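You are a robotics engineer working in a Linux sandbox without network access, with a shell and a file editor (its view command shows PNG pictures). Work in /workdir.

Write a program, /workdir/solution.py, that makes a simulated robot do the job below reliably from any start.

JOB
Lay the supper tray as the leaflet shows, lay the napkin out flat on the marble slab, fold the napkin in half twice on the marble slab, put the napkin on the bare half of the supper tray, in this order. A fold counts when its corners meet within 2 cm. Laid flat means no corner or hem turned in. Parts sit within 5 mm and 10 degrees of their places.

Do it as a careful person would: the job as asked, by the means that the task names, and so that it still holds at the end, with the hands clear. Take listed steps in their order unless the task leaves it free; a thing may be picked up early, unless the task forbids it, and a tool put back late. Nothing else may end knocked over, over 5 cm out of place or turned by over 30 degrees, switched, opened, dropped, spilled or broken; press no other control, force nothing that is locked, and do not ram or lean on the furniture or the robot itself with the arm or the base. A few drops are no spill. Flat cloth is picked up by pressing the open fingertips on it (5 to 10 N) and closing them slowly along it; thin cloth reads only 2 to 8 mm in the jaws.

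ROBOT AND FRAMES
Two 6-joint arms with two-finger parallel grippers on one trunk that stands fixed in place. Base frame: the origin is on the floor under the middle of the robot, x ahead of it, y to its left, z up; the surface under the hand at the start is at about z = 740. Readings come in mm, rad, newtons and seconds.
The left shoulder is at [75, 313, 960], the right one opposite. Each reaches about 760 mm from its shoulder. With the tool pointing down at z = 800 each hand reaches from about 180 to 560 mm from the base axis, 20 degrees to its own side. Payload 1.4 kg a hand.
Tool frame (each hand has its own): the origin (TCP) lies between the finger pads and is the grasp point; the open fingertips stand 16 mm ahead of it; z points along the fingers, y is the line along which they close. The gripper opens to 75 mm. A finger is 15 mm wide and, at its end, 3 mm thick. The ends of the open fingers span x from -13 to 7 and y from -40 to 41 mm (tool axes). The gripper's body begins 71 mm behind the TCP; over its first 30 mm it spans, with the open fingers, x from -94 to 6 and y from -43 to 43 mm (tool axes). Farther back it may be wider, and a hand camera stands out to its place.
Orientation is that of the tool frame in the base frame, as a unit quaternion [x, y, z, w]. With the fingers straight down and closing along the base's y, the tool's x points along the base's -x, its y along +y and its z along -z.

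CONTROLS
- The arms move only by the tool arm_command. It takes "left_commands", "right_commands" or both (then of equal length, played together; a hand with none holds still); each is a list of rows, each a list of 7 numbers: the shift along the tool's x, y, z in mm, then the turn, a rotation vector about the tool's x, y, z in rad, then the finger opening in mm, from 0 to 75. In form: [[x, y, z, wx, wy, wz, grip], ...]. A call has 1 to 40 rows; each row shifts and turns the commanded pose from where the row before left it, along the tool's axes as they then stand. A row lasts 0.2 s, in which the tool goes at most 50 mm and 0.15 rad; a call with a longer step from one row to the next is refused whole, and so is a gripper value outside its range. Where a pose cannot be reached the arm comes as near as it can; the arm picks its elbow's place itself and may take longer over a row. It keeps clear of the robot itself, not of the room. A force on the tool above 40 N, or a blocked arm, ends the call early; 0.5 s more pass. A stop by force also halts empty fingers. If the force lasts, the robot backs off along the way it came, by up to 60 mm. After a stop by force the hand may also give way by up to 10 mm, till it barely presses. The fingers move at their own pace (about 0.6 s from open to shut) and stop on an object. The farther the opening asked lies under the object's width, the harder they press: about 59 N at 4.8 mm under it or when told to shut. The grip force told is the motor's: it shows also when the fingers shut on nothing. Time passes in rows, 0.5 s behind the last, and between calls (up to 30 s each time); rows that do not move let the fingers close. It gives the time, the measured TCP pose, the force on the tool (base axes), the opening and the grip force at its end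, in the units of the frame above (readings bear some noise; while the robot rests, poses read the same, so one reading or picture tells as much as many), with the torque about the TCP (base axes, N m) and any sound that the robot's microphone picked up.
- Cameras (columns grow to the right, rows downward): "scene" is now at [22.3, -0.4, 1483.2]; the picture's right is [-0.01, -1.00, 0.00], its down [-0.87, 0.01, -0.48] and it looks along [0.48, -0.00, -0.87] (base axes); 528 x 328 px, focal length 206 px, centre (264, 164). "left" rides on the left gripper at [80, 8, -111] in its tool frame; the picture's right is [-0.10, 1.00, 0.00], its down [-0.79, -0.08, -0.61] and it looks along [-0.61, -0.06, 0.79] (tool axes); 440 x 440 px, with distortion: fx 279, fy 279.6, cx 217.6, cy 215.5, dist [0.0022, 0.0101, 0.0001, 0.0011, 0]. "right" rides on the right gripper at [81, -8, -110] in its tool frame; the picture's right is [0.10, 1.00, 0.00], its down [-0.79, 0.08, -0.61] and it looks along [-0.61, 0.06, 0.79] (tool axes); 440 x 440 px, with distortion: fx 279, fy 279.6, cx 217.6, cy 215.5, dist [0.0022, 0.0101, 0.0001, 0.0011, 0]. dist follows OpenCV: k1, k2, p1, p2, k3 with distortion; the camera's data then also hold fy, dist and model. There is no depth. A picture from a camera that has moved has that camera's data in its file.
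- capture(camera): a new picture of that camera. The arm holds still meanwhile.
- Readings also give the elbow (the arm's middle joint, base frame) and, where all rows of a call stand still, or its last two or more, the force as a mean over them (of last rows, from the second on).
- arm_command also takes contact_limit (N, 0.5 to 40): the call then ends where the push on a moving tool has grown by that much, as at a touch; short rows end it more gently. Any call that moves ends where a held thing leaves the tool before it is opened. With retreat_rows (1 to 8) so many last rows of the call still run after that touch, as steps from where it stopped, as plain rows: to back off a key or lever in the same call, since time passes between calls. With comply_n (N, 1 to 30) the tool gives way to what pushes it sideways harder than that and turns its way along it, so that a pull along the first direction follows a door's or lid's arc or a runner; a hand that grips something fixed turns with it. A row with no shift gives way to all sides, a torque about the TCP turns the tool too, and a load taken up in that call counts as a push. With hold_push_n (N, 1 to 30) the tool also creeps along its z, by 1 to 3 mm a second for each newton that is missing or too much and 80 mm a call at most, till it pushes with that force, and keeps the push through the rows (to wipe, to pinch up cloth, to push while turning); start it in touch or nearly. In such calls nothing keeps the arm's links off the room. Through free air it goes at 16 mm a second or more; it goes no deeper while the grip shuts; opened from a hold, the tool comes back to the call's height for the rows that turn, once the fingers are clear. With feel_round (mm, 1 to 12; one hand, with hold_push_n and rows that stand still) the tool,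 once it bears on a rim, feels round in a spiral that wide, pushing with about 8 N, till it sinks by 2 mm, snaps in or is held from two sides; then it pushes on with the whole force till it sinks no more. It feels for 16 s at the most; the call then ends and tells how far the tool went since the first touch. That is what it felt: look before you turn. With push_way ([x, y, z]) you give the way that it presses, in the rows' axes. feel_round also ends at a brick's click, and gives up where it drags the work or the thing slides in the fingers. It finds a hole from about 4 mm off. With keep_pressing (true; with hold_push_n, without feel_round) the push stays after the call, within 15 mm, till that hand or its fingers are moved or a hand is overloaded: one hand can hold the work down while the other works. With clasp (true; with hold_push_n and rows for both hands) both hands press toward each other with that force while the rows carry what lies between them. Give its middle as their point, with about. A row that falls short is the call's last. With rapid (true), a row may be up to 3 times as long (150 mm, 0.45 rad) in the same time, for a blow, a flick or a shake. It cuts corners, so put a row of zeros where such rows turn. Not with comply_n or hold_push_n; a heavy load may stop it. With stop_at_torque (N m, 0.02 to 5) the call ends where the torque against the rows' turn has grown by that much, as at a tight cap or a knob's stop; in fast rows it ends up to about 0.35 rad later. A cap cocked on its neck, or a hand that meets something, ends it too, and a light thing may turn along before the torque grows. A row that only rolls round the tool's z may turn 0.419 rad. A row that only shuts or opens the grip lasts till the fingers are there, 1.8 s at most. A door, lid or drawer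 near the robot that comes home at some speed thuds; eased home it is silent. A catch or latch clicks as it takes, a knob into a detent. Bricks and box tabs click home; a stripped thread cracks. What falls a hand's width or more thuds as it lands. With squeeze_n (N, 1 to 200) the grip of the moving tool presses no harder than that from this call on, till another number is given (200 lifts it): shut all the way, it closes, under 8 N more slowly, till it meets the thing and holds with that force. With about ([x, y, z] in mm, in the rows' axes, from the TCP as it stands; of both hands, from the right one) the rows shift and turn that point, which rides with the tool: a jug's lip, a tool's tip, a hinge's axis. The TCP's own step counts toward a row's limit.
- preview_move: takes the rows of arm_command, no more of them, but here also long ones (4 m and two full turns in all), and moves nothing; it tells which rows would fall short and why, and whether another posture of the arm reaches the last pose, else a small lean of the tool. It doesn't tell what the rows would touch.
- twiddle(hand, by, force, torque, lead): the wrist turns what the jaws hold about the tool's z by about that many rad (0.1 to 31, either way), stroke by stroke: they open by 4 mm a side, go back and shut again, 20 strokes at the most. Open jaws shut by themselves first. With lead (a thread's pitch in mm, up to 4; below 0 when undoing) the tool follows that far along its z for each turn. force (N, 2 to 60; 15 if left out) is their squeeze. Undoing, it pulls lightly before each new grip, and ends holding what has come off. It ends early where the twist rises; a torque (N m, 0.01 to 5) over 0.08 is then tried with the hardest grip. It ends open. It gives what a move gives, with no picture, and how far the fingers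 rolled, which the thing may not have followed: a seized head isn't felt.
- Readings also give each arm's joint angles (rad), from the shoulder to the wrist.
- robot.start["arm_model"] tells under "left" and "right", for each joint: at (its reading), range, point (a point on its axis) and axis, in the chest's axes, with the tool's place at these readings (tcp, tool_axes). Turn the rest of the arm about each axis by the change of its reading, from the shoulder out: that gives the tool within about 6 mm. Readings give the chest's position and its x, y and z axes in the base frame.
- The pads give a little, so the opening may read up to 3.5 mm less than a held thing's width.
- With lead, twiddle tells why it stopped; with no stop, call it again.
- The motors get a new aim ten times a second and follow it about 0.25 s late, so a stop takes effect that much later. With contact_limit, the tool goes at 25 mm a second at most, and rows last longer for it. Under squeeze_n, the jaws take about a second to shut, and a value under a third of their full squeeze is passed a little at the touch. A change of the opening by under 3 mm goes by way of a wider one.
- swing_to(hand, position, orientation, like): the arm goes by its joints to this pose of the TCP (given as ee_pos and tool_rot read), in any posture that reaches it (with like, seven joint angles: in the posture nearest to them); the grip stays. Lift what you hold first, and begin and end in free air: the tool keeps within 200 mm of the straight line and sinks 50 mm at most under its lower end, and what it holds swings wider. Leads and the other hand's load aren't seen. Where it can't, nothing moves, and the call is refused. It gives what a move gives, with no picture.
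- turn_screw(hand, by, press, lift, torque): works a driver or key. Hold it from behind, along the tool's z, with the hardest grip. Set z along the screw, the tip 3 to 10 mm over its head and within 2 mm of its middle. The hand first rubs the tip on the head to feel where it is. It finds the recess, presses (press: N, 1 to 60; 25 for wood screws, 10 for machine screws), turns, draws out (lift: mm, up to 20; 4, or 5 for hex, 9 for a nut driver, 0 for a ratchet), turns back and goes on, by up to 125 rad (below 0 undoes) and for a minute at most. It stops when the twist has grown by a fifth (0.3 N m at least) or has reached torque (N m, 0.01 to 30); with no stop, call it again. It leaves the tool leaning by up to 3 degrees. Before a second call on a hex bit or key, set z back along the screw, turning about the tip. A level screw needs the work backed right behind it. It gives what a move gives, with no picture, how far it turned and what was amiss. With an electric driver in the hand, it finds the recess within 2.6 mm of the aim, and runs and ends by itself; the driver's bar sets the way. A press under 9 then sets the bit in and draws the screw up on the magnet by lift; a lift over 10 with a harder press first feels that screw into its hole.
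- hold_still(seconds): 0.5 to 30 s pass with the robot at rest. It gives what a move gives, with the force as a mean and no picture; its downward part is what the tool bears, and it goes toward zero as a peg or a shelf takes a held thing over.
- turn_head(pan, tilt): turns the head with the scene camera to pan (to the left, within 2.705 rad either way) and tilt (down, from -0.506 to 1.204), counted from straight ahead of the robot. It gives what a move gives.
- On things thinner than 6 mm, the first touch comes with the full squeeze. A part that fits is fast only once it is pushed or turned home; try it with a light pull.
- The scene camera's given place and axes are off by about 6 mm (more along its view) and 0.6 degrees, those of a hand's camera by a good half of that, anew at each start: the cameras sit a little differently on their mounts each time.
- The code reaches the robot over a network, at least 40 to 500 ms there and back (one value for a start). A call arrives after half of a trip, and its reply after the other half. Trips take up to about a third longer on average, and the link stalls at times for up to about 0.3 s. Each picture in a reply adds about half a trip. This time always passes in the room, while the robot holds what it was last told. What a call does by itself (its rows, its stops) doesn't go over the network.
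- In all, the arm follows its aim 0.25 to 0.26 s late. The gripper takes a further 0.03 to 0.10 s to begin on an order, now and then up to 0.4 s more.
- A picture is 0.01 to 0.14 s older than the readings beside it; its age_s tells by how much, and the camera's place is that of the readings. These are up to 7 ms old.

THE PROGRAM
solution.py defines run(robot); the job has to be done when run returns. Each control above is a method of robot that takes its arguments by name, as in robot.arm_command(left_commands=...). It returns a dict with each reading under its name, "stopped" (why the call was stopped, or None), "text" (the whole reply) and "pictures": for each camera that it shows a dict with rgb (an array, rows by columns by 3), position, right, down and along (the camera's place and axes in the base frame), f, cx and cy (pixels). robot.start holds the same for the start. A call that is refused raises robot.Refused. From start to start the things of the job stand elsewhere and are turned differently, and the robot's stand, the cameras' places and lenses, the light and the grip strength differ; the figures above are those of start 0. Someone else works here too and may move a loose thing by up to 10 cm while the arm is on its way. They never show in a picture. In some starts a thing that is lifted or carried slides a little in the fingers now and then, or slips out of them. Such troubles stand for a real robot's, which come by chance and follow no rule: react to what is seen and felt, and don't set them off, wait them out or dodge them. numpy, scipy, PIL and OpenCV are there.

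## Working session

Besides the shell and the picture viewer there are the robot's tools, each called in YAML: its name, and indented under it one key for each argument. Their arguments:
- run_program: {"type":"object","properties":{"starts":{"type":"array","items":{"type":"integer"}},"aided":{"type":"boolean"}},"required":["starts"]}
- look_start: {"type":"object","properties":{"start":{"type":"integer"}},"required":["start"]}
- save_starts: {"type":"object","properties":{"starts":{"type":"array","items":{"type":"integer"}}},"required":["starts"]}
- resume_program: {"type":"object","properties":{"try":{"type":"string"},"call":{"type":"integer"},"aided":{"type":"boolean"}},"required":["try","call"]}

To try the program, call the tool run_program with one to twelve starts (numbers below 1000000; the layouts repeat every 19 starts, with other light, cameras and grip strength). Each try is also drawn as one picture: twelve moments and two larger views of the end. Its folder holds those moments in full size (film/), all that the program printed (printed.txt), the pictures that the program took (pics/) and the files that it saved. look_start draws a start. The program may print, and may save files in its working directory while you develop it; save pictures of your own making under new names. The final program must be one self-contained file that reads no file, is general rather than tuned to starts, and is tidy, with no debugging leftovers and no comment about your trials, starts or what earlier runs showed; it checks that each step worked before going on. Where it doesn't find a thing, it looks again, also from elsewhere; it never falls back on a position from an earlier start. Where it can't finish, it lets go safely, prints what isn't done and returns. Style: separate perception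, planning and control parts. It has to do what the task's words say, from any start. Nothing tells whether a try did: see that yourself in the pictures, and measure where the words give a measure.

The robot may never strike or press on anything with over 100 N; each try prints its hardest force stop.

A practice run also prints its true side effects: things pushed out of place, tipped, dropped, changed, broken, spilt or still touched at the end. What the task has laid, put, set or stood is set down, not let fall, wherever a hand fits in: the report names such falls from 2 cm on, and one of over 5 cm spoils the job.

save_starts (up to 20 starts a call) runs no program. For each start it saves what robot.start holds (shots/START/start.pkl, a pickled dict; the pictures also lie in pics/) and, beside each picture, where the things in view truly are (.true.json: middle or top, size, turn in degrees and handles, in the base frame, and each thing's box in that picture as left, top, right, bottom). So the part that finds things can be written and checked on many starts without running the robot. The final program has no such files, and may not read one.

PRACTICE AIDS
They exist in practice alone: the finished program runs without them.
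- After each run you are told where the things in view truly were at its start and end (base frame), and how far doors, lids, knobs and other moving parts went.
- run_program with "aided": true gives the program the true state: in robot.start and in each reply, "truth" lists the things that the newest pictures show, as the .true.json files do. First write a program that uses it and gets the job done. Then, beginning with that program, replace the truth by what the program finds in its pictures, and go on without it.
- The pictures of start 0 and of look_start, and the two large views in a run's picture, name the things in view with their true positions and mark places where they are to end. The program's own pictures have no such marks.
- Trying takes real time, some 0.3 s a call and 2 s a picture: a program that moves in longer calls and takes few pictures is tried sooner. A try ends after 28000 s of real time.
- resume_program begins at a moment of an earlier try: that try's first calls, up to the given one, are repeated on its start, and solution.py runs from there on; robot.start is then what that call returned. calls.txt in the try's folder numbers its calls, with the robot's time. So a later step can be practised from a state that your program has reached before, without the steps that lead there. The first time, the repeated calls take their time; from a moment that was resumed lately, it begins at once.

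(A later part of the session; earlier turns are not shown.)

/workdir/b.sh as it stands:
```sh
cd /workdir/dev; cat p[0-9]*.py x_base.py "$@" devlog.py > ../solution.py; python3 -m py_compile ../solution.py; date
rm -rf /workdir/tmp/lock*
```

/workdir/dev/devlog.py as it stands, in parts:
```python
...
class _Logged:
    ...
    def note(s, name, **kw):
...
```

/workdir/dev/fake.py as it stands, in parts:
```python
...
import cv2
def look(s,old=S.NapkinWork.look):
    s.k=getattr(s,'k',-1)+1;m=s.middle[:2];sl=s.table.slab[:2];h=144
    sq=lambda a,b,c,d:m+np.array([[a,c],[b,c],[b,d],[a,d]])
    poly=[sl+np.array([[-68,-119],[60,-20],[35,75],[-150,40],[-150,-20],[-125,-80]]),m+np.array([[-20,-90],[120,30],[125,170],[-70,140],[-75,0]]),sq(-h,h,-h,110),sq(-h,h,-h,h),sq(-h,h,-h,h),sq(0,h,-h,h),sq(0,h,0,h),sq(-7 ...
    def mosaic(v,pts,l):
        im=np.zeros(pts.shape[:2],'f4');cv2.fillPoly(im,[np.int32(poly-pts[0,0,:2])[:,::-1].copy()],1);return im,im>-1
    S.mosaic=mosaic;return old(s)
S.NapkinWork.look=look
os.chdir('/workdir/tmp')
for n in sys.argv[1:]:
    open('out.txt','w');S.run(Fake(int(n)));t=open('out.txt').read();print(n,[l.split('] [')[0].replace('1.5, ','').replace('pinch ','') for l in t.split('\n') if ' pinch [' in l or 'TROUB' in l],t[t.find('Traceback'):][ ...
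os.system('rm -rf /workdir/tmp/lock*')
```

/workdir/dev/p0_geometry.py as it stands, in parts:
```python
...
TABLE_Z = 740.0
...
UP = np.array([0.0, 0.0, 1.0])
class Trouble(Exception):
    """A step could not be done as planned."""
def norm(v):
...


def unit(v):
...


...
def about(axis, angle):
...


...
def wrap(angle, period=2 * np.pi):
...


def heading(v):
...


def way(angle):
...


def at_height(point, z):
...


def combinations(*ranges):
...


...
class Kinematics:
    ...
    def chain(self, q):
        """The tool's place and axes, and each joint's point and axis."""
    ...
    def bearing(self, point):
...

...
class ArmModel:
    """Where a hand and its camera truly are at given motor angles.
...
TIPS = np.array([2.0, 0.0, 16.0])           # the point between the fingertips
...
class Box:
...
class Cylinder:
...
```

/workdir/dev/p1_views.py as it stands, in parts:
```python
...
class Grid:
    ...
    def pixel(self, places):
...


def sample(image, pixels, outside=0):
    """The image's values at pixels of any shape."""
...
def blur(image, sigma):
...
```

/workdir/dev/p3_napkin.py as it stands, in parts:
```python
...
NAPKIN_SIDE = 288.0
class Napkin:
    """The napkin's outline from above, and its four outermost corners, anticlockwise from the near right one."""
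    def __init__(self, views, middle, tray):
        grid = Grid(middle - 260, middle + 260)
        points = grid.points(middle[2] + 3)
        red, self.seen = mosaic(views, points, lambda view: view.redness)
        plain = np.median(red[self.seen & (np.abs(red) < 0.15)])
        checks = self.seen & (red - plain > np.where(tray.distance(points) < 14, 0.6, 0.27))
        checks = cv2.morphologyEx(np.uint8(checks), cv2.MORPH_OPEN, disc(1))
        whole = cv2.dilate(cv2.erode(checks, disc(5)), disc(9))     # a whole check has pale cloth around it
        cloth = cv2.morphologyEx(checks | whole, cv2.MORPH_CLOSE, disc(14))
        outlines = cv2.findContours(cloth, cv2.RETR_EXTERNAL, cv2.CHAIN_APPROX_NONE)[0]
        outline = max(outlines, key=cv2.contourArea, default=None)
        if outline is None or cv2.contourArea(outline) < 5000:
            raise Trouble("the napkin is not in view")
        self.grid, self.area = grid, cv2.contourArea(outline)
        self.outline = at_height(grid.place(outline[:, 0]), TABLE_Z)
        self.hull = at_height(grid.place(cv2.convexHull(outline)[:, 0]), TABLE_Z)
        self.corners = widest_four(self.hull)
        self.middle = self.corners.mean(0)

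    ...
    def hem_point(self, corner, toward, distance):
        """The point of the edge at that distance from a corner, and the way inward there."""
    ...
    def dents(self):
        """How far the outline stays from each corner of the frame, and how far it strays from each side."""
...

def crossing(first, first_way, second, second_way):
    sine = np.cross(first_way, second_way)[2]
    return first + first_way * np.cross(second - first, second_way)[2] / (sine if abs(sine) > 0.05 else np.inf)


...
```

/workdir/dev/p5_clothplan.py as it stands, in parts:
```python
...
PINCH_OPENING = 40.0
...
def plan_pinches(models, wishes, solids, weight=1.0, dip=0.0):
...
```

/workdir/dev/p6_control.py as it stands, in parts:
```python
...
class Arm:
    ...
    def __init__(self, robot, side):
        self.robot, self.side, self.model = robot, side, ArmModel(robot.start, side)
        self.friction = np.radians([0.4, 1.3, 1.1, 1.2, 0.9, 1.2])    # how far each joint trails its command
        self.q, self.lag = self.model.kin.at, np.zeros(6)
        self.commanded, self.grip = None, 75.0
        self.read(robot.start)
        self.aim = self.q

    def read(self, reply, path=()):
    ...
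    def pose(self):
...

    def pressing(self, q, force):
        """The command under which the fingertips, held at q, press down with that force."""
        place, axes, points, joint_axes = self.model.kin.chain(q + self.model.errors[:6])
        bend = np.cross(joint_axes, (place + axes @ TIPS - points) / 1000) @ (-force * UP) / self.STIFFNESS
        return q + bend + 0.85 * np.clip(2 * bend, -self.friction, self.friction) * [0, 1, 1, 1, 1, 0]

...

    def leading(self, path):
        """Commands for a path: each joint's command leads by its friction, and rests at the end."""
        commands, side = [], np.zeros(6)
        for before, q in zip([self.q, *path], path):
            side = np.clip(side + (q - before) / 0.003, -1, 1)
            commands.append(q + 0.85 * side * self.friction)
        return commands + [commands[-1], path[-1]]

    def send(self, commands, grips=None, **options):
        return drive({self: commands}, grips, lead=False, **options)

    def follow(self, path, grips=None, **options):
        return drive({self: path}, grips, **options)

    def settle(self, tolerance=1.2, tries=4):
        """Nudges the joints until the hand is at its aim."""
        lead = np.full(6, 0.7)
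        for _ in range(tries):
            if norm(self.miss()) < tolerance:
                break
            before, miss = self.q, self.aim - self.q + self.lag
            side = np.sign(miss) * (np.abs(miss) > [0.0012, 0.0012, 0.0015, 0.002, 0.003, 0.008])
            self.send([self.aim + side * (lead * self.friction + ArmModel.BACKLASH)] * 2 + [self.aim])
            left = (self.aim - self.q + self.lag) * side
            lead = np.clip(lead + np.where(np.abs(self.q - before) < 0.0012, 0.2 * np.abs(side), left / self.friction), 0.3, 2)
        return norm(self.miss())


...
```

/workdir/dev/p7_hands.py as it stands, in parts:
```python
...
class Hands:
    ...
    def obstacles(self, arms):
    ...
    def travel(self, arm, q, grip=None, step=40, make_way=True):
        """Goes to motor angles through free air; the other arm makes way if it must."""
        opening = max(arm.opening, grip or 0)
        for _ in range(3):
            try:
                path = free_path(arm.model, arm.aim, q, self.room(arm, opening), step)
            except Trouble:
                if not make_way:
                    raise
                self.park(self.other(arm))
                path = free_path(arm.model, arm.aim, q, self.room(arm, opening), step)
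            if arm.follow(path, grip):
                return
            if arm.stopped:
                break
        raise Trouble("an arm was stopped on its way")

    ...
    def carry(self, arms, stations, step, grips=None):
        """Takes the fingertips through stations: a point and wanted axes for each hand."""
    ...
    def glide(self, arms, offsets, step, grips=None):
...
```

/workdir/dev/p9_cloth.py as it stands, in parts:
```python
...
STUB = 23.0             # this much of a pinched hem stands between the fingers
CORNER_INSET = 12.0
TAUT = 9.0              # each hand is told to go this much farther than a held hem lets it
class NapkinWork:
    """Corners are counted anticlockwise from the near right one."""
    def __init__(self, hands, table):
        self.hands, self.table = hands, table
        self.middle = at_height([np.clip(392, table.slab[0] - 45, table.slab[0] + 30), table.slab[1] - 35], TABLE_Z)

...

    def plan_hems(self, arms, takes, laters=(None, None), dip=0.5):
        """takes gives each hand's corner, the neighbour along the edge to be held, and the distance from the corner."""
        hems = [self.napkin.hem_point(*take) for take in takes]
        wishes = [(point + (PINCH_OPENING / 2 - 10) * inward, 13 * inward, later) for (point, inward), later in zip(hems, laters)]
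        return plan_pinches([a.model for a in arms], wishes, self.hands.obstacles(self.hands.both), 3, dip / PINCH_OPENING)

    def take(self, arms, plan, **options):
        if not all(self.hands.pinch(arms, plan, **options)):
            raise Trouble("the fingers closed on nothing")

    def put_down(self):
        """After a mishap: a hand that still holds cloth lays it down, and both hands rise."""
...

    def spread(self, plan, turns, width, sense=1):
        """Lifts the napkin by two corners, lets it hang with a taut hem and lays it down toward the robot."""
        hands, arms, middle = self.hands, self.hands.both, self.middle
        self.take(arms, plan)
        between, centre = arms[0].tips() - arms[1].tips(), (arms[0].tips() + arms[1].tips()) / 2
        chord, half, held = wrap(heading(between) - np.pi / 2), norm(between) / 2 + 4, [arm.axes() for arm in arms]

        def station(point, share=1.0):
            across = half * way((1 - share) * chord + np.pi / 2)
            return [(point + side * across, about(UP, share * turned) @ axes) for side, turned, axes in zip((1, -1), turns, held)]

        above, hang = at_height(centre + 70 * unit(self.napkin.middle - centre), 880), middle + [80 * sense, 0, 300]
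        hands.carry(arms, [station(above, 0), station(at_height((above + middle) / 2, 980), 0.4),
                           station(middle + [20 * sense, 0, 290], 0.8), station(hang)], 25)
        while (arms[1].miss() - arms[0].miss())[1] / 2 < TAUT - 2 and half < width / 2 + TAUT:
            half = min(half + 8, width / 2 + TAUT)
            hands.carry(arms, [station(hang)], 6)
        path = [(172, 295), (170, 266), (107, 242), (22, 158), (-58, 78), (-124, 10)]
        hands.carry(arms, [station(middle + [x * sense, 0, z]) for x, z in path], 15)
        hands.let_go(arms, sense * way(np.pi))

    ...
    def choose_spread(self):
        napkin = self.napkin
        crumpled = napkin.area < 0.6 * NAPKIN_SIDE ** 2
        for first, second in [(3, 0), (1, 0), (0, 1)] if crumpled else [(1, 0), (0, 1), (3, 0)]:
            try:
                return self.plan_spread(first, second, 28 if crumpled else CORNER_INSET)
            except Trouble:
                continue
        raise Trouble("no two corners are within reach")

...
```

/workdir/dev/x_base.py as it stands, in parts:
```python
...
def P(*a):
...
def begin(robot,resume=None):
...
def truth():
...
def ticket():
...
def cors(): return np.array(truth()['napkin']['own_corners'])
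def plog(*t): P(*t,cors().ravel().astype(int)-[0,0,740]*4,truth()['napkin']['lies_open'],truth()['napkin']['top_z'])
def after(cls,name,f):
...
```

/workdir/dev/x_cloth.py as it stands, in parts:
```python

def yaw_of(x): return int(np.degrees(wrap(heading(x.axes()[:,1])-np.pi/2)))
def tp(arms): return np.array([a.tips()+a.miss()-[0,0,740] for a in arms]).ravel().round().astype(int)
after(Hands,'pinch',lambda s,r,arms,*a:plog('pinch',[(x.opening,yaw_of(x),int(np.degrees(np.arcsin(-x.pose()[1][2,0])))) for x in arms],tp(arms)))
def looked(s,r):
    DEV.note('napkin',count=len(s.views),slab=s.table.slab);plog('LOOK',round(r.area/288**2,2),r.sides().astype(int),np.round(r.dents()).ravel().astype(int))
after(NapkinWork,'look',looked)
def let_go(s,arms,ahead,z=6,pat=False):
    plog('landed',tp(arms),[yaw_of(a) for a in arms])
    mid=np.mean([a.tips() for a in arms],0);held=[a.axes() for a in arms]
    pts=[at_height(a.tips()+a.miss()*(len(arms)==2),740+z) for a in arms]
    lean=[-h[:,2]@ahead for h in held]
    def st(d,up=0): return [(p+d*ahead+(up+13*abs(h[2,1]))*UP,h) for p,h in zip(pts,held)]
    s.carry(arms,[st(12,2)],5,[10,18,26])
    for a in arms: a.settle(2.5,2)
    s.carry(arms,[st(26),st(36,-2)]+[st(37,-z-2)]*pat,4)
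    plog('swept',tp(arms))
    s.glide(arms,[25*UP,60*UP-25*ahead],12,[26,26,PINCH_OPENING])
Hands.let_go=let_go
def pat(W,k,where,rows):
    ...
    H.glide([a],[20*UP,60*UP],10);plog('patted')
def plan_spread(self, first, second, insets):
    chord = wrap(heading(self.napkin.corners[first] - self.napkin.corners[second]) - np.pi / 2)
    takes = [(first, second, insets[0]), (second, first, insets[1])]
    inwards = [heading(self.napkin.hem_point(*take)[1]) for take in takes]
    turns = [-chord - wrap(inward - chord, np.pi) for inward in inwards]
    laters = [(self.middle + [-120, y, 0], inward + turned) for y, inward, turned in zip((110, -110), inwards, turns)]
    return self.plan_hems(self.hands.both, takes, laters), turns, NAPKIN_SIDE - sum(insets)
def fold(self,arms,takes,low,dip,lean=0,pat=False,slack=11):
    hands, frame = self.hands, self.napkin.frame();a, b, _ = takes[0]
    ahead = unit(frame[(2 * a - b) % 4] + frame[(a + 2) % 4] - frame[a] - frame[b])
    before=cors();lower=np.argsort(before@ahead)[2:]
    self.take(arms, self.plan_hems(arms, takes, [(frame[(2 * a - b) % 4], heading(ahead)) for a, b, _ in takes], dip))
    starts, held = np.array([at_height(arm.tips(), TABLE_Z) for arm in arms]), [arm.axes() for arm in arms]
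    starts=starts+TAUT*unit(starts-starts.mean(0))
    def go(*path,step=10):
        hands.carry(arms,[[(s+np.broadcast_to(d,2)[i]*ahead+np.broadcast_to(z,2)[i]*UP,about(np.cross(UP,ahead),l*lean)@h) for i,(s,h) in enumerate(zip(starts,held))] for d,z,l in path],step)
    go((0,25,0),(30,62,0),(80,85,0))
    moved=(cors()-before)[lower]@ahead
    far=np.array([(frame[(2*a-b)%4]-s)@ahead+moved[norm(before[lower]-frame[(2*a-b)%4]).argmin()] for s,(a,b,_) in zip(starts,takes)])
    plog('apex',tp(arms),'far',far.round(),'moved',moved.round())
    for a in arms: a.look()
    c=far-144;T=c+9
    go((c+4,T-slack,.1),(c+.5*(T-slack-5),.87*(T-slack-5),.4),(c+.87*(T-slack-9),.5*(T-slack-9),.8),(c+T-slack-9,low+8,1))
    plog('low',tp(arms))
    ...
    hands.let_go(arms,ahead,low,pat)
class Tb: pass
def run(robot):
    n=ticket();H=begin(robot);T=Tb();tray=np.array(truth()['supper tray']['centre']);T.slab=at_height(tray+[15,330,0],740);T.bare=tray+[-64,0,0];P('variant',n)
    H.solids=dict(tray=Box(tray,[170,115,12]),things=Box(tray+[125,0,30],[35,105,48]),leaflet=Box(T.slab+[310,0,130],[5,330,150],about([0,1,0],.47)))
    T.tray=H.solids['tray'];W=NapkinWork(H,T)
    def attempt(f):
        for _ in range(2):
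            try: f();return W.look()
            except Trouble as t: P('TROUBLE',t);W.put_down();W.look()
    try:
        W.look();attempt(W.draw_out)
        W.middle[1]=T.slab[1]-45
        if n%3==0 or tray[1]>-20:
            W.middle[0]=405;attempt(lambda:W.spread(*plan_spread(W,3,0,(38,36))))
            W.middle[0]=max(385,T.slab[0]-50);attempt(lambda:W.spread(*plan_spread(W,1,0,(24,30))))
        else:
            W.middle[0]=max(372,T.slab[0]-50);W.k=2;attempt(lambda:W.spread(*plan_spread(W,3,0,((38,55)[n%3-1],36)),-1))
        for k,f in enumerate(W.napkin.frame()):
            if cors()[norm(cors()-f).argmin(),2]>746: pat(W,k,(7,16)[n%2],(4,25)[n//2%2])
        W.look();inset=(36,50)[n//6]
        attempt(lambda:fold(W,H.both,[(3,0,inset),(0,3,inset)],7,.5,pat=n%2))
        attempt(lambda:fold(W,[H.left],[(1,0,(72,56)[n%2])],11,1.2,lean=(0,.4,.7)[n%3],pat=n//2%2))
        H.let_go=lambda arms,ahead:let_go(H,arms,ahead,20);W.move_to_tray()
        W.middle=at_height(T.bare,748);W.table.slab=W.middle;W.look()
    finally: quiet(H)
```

View /workdir/tmp/a.png

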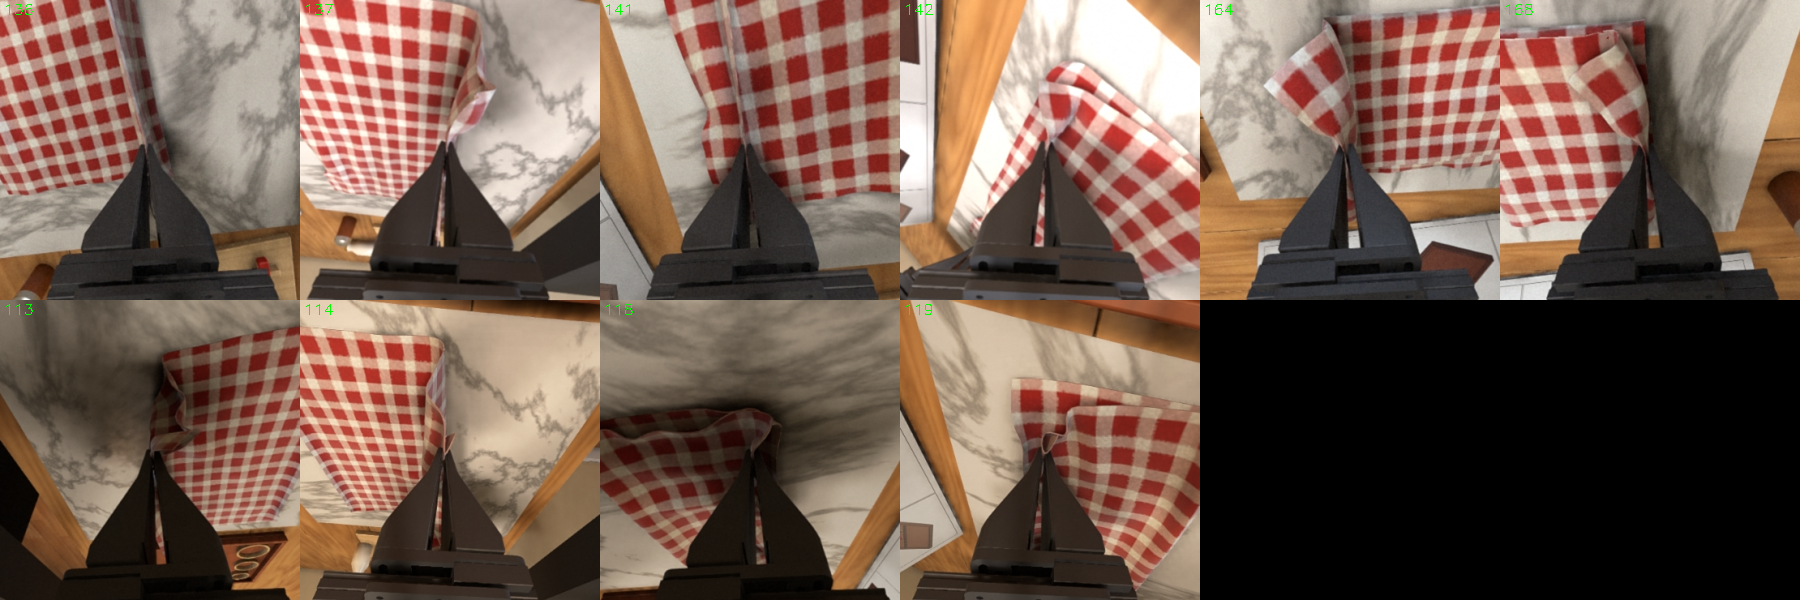

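```bash
cd /workdir && python3 - <<'E'
import re
def sub(f,a,b,n=1):
    s=open(f).read();assert a in s,(f,a);open(f,'w').write(s.replace(a,b,n))
def cut(f,a,b,new):
    s=open(f).read();i=s.index(a);j=s.index(b,i) if b else len(s);open(f,'w').write(s[:i]+new+s[j:])
open('dev/ed.py','w').write('''def sub(f,a,b,n=1):
    f='/workdir/dev/'+f;s=open(f).read();assert a in s,(f,a);open(f,'w').write(s.replace(a,b,n))
def cut(f,a,b,new):
    f='/workdir/dev/'+f;s=open(f).read();i=s.index(a);j=s.index(b,i) if b else len(s);open(f,'w').write(s[:i]+new+s[j:])
''')
f='dev/p6_control.py'
sub(f,"        self.friction = np.radians([0.4, 1.3, 1.1, 1.2, 0.9, 1.2])    # how far each joint trails its command\n","        self.wear = np.ones(6)      # this arm's friction as a share of the usual one\n")
cut(f,"    def pressing(","    def look(",'''    def trailing(self, q):
        """How far each joint trails its command by friction, and how far it sags; both grow with the reach."""
        place, axes, points, _ = self.model.kin.chain(q)
        links = np.diff([*points[1:4], place + axes @ [-35, 0, -110]], axis=0)
        levers = np.r_[1, links @ way(self.model.kin.bearing(points[3])) / 300]
        friction = [0.45, levers @ [0.78, 1.06, 0.46, 0.77], levers @ [0.44, 0, 0.76, 0.4], 1.24, 1.17, 0.98]
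        return self.wear * np.radians(np.maximum(friction, 0.4)), np.radians([0, levers @ [0.3, 0.2, -0.16, -0.42], 0.2, 0, 0, 0])

    def pressing(self, q, force):
        """The command under which the fingertips, held at q, press down with that force."""
        place, axes, points, joint_axes = self.model.kin.chain(q + self.model.errors[:6])
        bend = np.cross(joint_axes, (place + axes @ TIPS - points) / 1000) @ (-force * UP) / self.STIFFNESS
        friction, _ = self.trailing(q)
        return q + bend + 0.75 * np.clip(2 * bend, -friction, friction) * [0, 1, 1, 1, 1, 0]

''')
cut(f,"    def leading(","    def send(",'''    def leading(self, path):
        """Commands for a path: each joint's command leads by its friction, and rests at the end."""
        commands, self.sense = [], np.zeros(6)
        for before, q in zip([self.q - self.lag, *path], path):
            self.sense = np.clip(self.sense + (q - before) / 0.003, -1, 1)
            friction, sag = self.trailing(q)
            commands.append(q - sag + self.sense * (0.92 * friction + ArmModel.BACKLASH))
        return commands + [commands[-1], path[-1] - sag]

    def learn(self):
        """After a move through free air: what the joints fell short by tells of their friction."""
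        short = self.sense * (self.aim - self.q + self.lag) / self.trailing(self.q)[0] - 0.08 * np.abs(self.sense)
        self.wear = np.clip(self.wear + 0.06 * np.clip(short, -0.3, 0.3), 0.6, 1.5)

''')
sub(f,"self.q, self.lag = self.model.kin.at, np.zeros(6)","self.q, self.lag, self.sense = self.model.kin.at, np.zeros(6), np.zeros(6)")
cut(f,"        lead = np.full(6, 0.7)","        return norm(self.miss())",'''        lead, (friction, sag) = np.full(6, 0.85), self.trailing(self.aim)
        for _ in range(tries):
            if norm(self.miss()) < tolerance:
                break
            before, aim, miss = self.q, self.aim, self.aim - self.q + self.lag
            side = np.sign(miss) * (np.abs(miss) > [0.0012, 0.0012, 0.0015, 0.002, 0.003, 0.008])
            self.send([aim - sag + side * (lead * friction + ArmModel.BACKLASH)] * 2 + [aim - sag])
            self.aim, left = aim, (aim - self.q + self.lag) * side
            lead = np.clip(lead + np.where(np.abs(self.q - before) < 0.0012, 0.17 * np.abs(side), left / friction), 0.3, 2)
''')
f='dev/p7_hands.py'
sub(f,"""            if arm.follow(path, grip):
                return
""","""            if arm.follow(path, grip):
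                return arm.learn()
""")
cut(f,"    def let_go(",None,'''    def let_go(self, arms, ahead, height=9.0, length=40.0):
        """Opens and sweeps the held hem forward with the hind finger, so that it falls flat and isn't turned in."""
        held = [(at_height(arm.tips(), TABLE_Z + height + 13 * abs(arm.axes()[2, 1])), arm.axes()) for arm in arms]
        for distances, grips in (([12], [10, 18, 26]), ([26, length], 26)):
            for arm in arms:
                arm.settle(2.5, 2)
            self.carry(arms, [[(point + d * ahead, axes) for point, axes in held] for d in distances], 4, grips)
        self.glide(arms, [25 * UP, 60 * UP - 25 * ahead], 12)

    def smooth(self, arm, point, outward, height):
        """Strokes outward just above the cloth and down at its edge, to lay over what stands up there."""
        plan = plan_pinches([arm.model], [(point + 8 * UP, -50 * outward, None)], self.obstacles([arm]))
        self.travel(arm, plan[0][0], 0)
        axes = arm.axes()
        for stroke, step in (([(-52, 45), (-52, 9)], 12), ([(-25, 7), (-14, 4), (-8, 0)], 4)):
            self.carry([arm], [[(point + d * outward + (height + z) * UP, axes)] for d, z in stroke], step)
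            arm.settle(2.5, 2)
        self.glide([arm], [20 * UP, 60 * UP], 10)
''')
f='dev/p3_napkin.py'
sub(f,"        self.grid, self.area = grid, cv2.contourArea(outline)\n","        self.grid, self.area, self.pattern = grid, cv2.contourArea(outline), blur(dark_checks(red - plain), 1.5)\n")
sub(f,"\n\ndef crossing(",'''
    def motion(self, views, behind, ahead):
        """The turn and shift that the cloth lying ahead of the point behind has made, by its checks and its edge."""
        points = self.grid.points(TABLE_Z + 3)[::4, ::4].reshape(-1, 3)
        hull = np.float32(self.hull[:, :2])
        points = points[(points - behind) @ ahead > 12]
        points = points[[cv2.pointPolygonTest(hull, tuple(point[:2]), True) > -28 for point in points]]
        places, values = [], []
        for view in views:
            red, seen = mosaic([view], points, lambda view: view.redness)
            seen &= norm(points - view.place) < 1.9 * (view.place[2] - TABLE_Z)
            plain = view.redness[(view.free() > 0) & (np.abs(view.redness) < 0.15)]
            places += list(points[seen])
            values += list(dark_checks(red[seen] - np.median(plain)))
        if len(places) < 60:
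            raise Trouble("the napkin's lower half is not in view")
        pivot, best = np.mean(places, 0), np.zeros(3)
        for steps, count in (([2.5, 2.5, 0.03], 10), ([0.6, 0.6, 0.007], 4)):
            tried = best + np.array(combinations(*[np.arange(-n, n + 1) for n in (count, count, 4)])).T * steps
            before = (places - pivot - at_height(tried, 0)[:, None]) @ about(UP, tried[:, 2]) + pivot
            misfit = np.abs(sample(self.pattern, self.grid.pixel(before)) - values).mean(1)
            best = tried[(misfit + 0.02 * ((tried / [25, 20, 0.1]) ** 2).sum(1)).argmin()]
        return about(UP, best[2]), pivot + at_height(best, 0) - about(UP, best[2]) @ pivot


def dark_checks(redness):
    return np.clip((redness - 0.08) / 0.6, 0, 1)


def crossing(''')
f='dev/p9_cloth.py'
cut(f,"STUB =","TAUT =","STUB = 27.0             # this much of a pinched hem stands between the fingers\n")
sub(f,"[np.clip(392, table.slab[0] - 45, table.slab[0] + 30), table.slab[1] - 35]","[max(386, table.slab[0] - 42), table.slab[1] - 45]")
cut(f,"    def plan_hems(","    def take(",'''    def plan_hems(self, arms, takes, laters=(None, None), dip=0.5, opening=PINCH_OPENING, slide=13.0):
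        """takes gives each hand's corner, the neighbour along the edge to be held, and the distance from the corner."""
        hems = [self.napkin.hem_point(*take) for take in takes]
        wishes = [(point + (opening / 2 - 10) * inward, slide * inward, later) for (point, inward), later in zip(hems, laters)]
        return plan_pinches([a.model for a in arms], wishes, self.hands.obstacles(self.hands.both), 3, dip / opening)

''')
cut(f,"    def plan_spread(","    def spread(",'''    def plan_spread(self, first, second, insets):
        chord = wrap(heading(self.napkin.corners[first] - self.napkin.corners[second]) - np.pi / 2)
        takes = [(first, second, insets[0]), (second, first, insets[1])]
        inwards = [heading(self.napkin.hem_point(*take)[1]) for take in takes]
        turns = [-chord - wrap(inward - chord, np.pi) for inward in inwards]
        laters = [(self.middle + [-120, y, 0], inward + turned) for y, inward, turned in zip((110, -110), inwards, turns)]
        return self.plan_hems(self.hands.both, takes, laters), turns, NAPKIN_SIDE - sum(insets)

''')
sub(f,", sense=1):","):");sub(f,"80 * sense","80");sub(f,"20 * sense","20");sub(f,"x * sense","x");sub(f,"sense * way(np.pi))","way(np.pi), length=37)")
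sub(f,"28 if crumpled else CORNER_INSET","(38, 36) if crumpled else (26, 30)")
cut(f,"    def fold(",None,'''    def fold(self, arms, takes, height, dip, lean=0.0):
        """Takes an edge over to the opposite one, and follows that one if it slides meanwhile."""
        hands, frame = self.hands, self.napkin.frame()
        a, b, _ = takes[0]
        edge, target = frame[[a, b]], frame[[(2 * a - b) % 4, (a + 2) % 4]]
        ahead = unit(target.sum(0) - edge.sum(0))
        self.take(arms, self.plan_hems(arms, takes, [(frame[(2 * a - b) % 4], heading(ahead)) for a, b, _ in takes], dip))
        starts, held = np.array([at_height(arm.tips(), TABLE_Z) for arm in arms]), [arm.axes() for arm in arms]
        held = [about(UP, wrap(heading(ahead) - heading(axes[:, 1]), np.pi)) @ axes for axes in held]
        sides = np.linspace(1, -1, len(arms))[:, None] * (len(arms) - 1)

        def go(ends, forward, *path, step=10):
            hands.carry(arms, [[(end + d * forward + z * UP, about(np.cross(UP, forward), share * lean) @ axes)
                                for end, axes in zip(ends, held)] for d, z, share in path], step)

        def landing():
            tips = np.array([arm.tips() + arm.miss() for arm in arms])
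            spin, shift = self.napkin.motion([arm.look() for arm in arms], tips[(tips @ ahead).argmax()], ahead)
            first, second = target @ spin.T + shift
            return (first + second) / 2 + sides * half * unit(first - second), spin @ ahead

        go(starts + TAUT * sides * unit(edge[0] - edge[1]), ahead, (0, 25, 0), (30, 62, 0), (80, 85, 0))
        half = norm(arms[0].tips() + arms[0].miss() - arms[-1].tips() - arms[-1].miss()) / 2 + 2
        free = NAPKIN_SIDE / 2 - STUB
        go(*landing(), (4 - free, free - 6, 0.1), (-0.55 * free, 0.78 * free, 0.4), (-0.25 * free, 0.43 * free, 0.8))
        go(*landing(), (-14, height + 12, 1), (-8, height + 3, 1), step=6)
        for arm in arms:
            arm.settle(2.5, 2)
        ends, forward = landing()
        go(ends, forward, (0, height + 1, 1), step=4)
        hands.let_go(arms, forward, height)

    def move_to_tray(self, opening=55.0):
        hands, arms, frame = self.hands, [self.hands.left], self.napkin.frame()
        take = 0, 1, norm(frame[1] - frame[0]) / 2
        self.take(arms, self.plan_hems(arms, [take], [(self.table.bare, np.pi / 2)], 3, opening, opening / 2), opening=opening, force=10)
        start, ahead = at_height(arms[0].tips(), TABLE_Z), way(-np.pi / 2)
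        held = about(UP, np.pi / 2 - heading(self.napkin.hem_point(*take)[1])) @ arms[0].axes()
        goal = at_height(self.table.bare + (NAPKIN_SIDE / 4 - opening + 20) * ahead, TABLE_Z)
        hands.solids.pop("tray")
        path = [start + 20 * ahead + 40 * UP, goal - 190 * ahead + 50 * UP, goal - 40 * ahead + 50 * UP, goal + 20 * UP]
        hands.carry(arms, [[(point, held)] for point in path], 12)
        hands.let_go(arms, ahead, 22, 30)
''')
f='dev/x_base.py'
open(f,'a').write('''def yaw_of(x): return int(np.degrees(wrap(heading(x.axes()[:,1])-np.pi/2)))
def tp(arms): return np.array([a.tips()+a.miss()-[0,0,740] for a in arms]).ravel().round().astype(int)
def before(cls,name,f):
    old=getattr(cls,name)
    def new(s,*a,**k):
        f(s,*a);return old(s,*a,**k)
    setattr(cls,name,new)
after(Hands,'pinch',lambda s,r,arms,*a:plog('pinch',[(x.opening,yaw_of(x),int(np.degrees(np.arcsin(-x.pose()[1][2,0])))) for x in arms],tp(arms)))
def looked(s,r):
    DEV.note('napkin',count=len(s.views),slab=s.table.slab);plog('LOOK',round(r.area/288**2,2),r.sides().astype(int),np.round(r.dents()).ravel().astype(int));r.true=cors()
after(NapkinWork,'look',looked)
before(Hands,'let_go',lambda s,arms,*a:plog('landed',tp(arms),[yaw_of(a) for a in arms],np.round([a.miss() for a in arms]).ravel()))
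after(Hands,'let_go',lambda s,r,arms,*a:plog('released'))
after(Hands,'smooth',lambda s,r,*a:plog('smoothed'))
def moved(s,r,views,behind,ahead):
    k=np.argsort(s.true@ahead)[2:];P('motion seen',(s.true[k]@r[0].T+r[1]-s.true[k])[:,:2].ravel().round(),'true',(cors()-s.true)[k,:2].ravel().round(),'tips',behind.round(),cors().ravel().astype(int)-[0,0,740]*4)
after(Napkin,'motion',moved)
''')
open('dev/x_cloth.py','w').write('''
class Tb: pass
def run(robot):
    n=ticket();H=begin(robot);T=Tb();tray=np.array(truth()['supper tray']['centre']);T.slab=at_height(tray+[15,330,0],740);T.bare=tray+[-64,0,0];P('variant',n)
    H.solids=dict(tray=Box(tray,[170,115,12]),things=Box(tray+[125,0,30],[35,105,48]),leaflet=Box(T.slab+[310,0,130],[5,330,150],about([0,1,0],.47)))
    T.tray=H.solids['tray'];W=NapkinWork(H,T)
    def attempt(f):
        for _ in range(2):
            try: f();return W.look()
            except Trouble as t: P('TROUBLE',t);W.put_down();W.look()
    W.look();attempt(W.draw_out)
    x=W.middle[0];W.middle[0]=max(x,405);attempt(lambda:W.spread(*W.plan_spread(3,0,(38,36))))
    W.middle[0]=x
    for _ in range(2):
        attempt(lambda:W.spread(*W.plan_spread(1,0,(26,30))))
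        if truth()['napkin']['lies_open']>.925 or robot.start['time_s']<0: break
    inset=(26,34)[n%2]
    attempt(lambda:W.fold(H.both,[(3,0,inset),(0,3,inset)],9,.5))
    if n//6:
        for t in((1,2,14),(2,1,14)):
            p,i=W.napkin.hem_point(*t);H.smooth(H.left,p,-i,4)
        W.look()
    attempt(lambda:W.fold([H.left],[(1,0,W.napkin.sides()[0]/2)],11,1.2,(0,.45,.85)[n%3]))
    p,i=W.napkin.hem_point(2,3,18);H.smooth(H.left,p,-i,7);W.look()
    P('wear',H.left.wear*10,H.right.wear*10)
    W.move_to_tray((44,58)[n//3%2])
    W.middle=at_height(T.bare,748);W.table.slab=W.middle;W.look()
''')
f='dev/fake.py'
cut(f,"def look(s,old","S.NapkinWork.look=look",'''ST=[0]
for nm in('draw_out','spread','fold','move_to_tray'): S.after(S.NapkinWork,nm,lambda *a:ST.__setitem__(0,ST[0]+1))
S.Napkin.motion=lambda s,*a:(np.eye(3),np.zeros(3))
def look(s,old=S.NapkinWork.look):
    m=s.middle[:2]-[6,0];sl=s.table.slab[:2];h=144;S.truth()['napkin']['lies_open']=1
    sq=lambda a,b,c,d:m+np.array([[a,c],[b,c],[b,d],[a,d]])
    poly=[sl+np.array([[-68,-119],[60,-20],[35,75],[-150,40],[-150,-20],[-125,-80]]),m+np.array([[-20,-90],[120,30],[125,170],[-70,140],[-75,0]]),sq(-h,h,-h,110),sq(-h,h,-h,h),sq(0,h,-h,h),sq(0,h,0,h),sq(-72,72,-72,72)][ST[0]]
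    def mosaic(v,pts,l):
        im=np.zeros(pts.shape[:2],'f4');cv2.fillPoly(im,[np.int32(poly-pts[0,0,:2])[:,::-1].copy()],1);return im,im>-1
    S.mosaic=mosaic;return old(s)
''')
sub(f,"    open('out.txt','w');","    ST[0]=0;open('out.txt','w');")
E
sh b.sh x_cloth.py; time OMP_NUM_THREADS=1 python3 dev/fake.py 2 3 8 9 10 0 1 4 2>&1 | cut -c1-420
```

```text
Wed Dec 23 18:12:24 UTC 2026
real time 13 cpu 13
2 ['48 [(-38, 0)', '63 [(88, -9), (98, 35)', '95 [(22, 10), (45, 20)', '123 [(89, 0), (90, 10)', '161 [(29, -9)', '199 [(0, 0)'] 

real time 13 cpu 27
3 ['48 [(-38, 0)', '63 [(88, -9), (98, 35)', '95 [(-44, 40), (45, 20)', '123 [(90, 0), (90, 15)', '161 [(-7, 30)', '199 [(0, 0)'] 

real time 12 cpu 38
8 ['48 [(-38, 0)', '63 [(80, -9), (120, 10)', '95 [(-67, 35), (0, -4)', '123 [(-90, 10), (90, 5)', '159 [(-14, 45)', '197 [(0, 0)'] 

real time 13 cpu 51
9 ['48 [(-38, 0)', '63 [(88, -4), (113, 35)', '95 [(-67, 25), (0, 5)', '123 [(90, -4), (90, 10)', '159 [(-7, 30)', '197 [(0, 0)'] 

real time 13 cpu 63
10 ['48 [(-38, 0)', '63 [(88, -19), (120, 15)', '95 [(-74, 35), (0, -4)', '123 [(90, -14), (89, 0)', '159 [(-14, 45)', '197 [(0, 0)'] 

real time 12 cpu 75
0 ['48 [(-38, 0)', '63 [(88, -19), (121, 15)', '95 [(-67, 35), (7, 0)', '123 [(-89, 0), (90, 20)', '159 [(-14, 45)', '197 [(0, 0)'] 

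real time 14 cpu 89
1 ['48 [(-38, 0)', '63 [(88, -19), (120, 15)', '95 [(-67, 35), (7, 0)', '123 [(-89, -4), (89, 20)', '179 [(-7, 30)', '213 [(0, 0)'] 

real time 14 cpu 103
4 ['48 [(-38, 0)', '63 [(88, -9), (106, 25)', '95 [(22, 10), (45, 20)', '123 [(90, 0), (90, 15)', '183 [(30, -9)', '221 [(0, 0)'] 

real	1m45.029s
user	1m37.634s
sys	0m5.907s
```

```bash
cd /workdir && python3 - <<'E'
import sys;sys.path.insert(0,'dev');from ed import *
sub('x_cloth.py',"things=Box(tray+[125,0,30],[35,105,48])","cup=Cylinder(at_height(tray+[132,68,0],748),UP,55,28),bottle=Cylinder(at_height(tray+[132,0,0],748),UP,80,19)")
E
sh b.sh x_cloth.py; (OMP_NUM_THREADS=1 python3 dev/fake.py 2 10 4 2>&1 | cut -c1-420); rm -rf tmp/lock*
```

```text
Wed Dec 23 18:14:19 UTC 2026
real time 15 cpu 15
2 ['48 [(-38, 0)', '63 [(88, -9), (98, 35)', '95 [(0, 10), (45, 20)', '123 [(89, 0), (90, 10)', '161 [(0, 0)', '199 [(0, 0)'] 

real time 15 cpu 30
10 ['48 [(-38, 0)', '63 [(88, -19), (120, 15)', '95 [(0, 15), (45, 20)', '123 [(90, -14), (90, 5)', '159 [(0, 0)', '197 [(0, 0)'] 

real time 15 cpu 45
4 ['48 [(-38, 0)', '63 [(88, -9), (121, 30)', '95 [(0, 10), (45, 20)', '123 [(90, 0), (90, 10)', '161 [(0, 20)', '199 [(0, 0)'] 
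```

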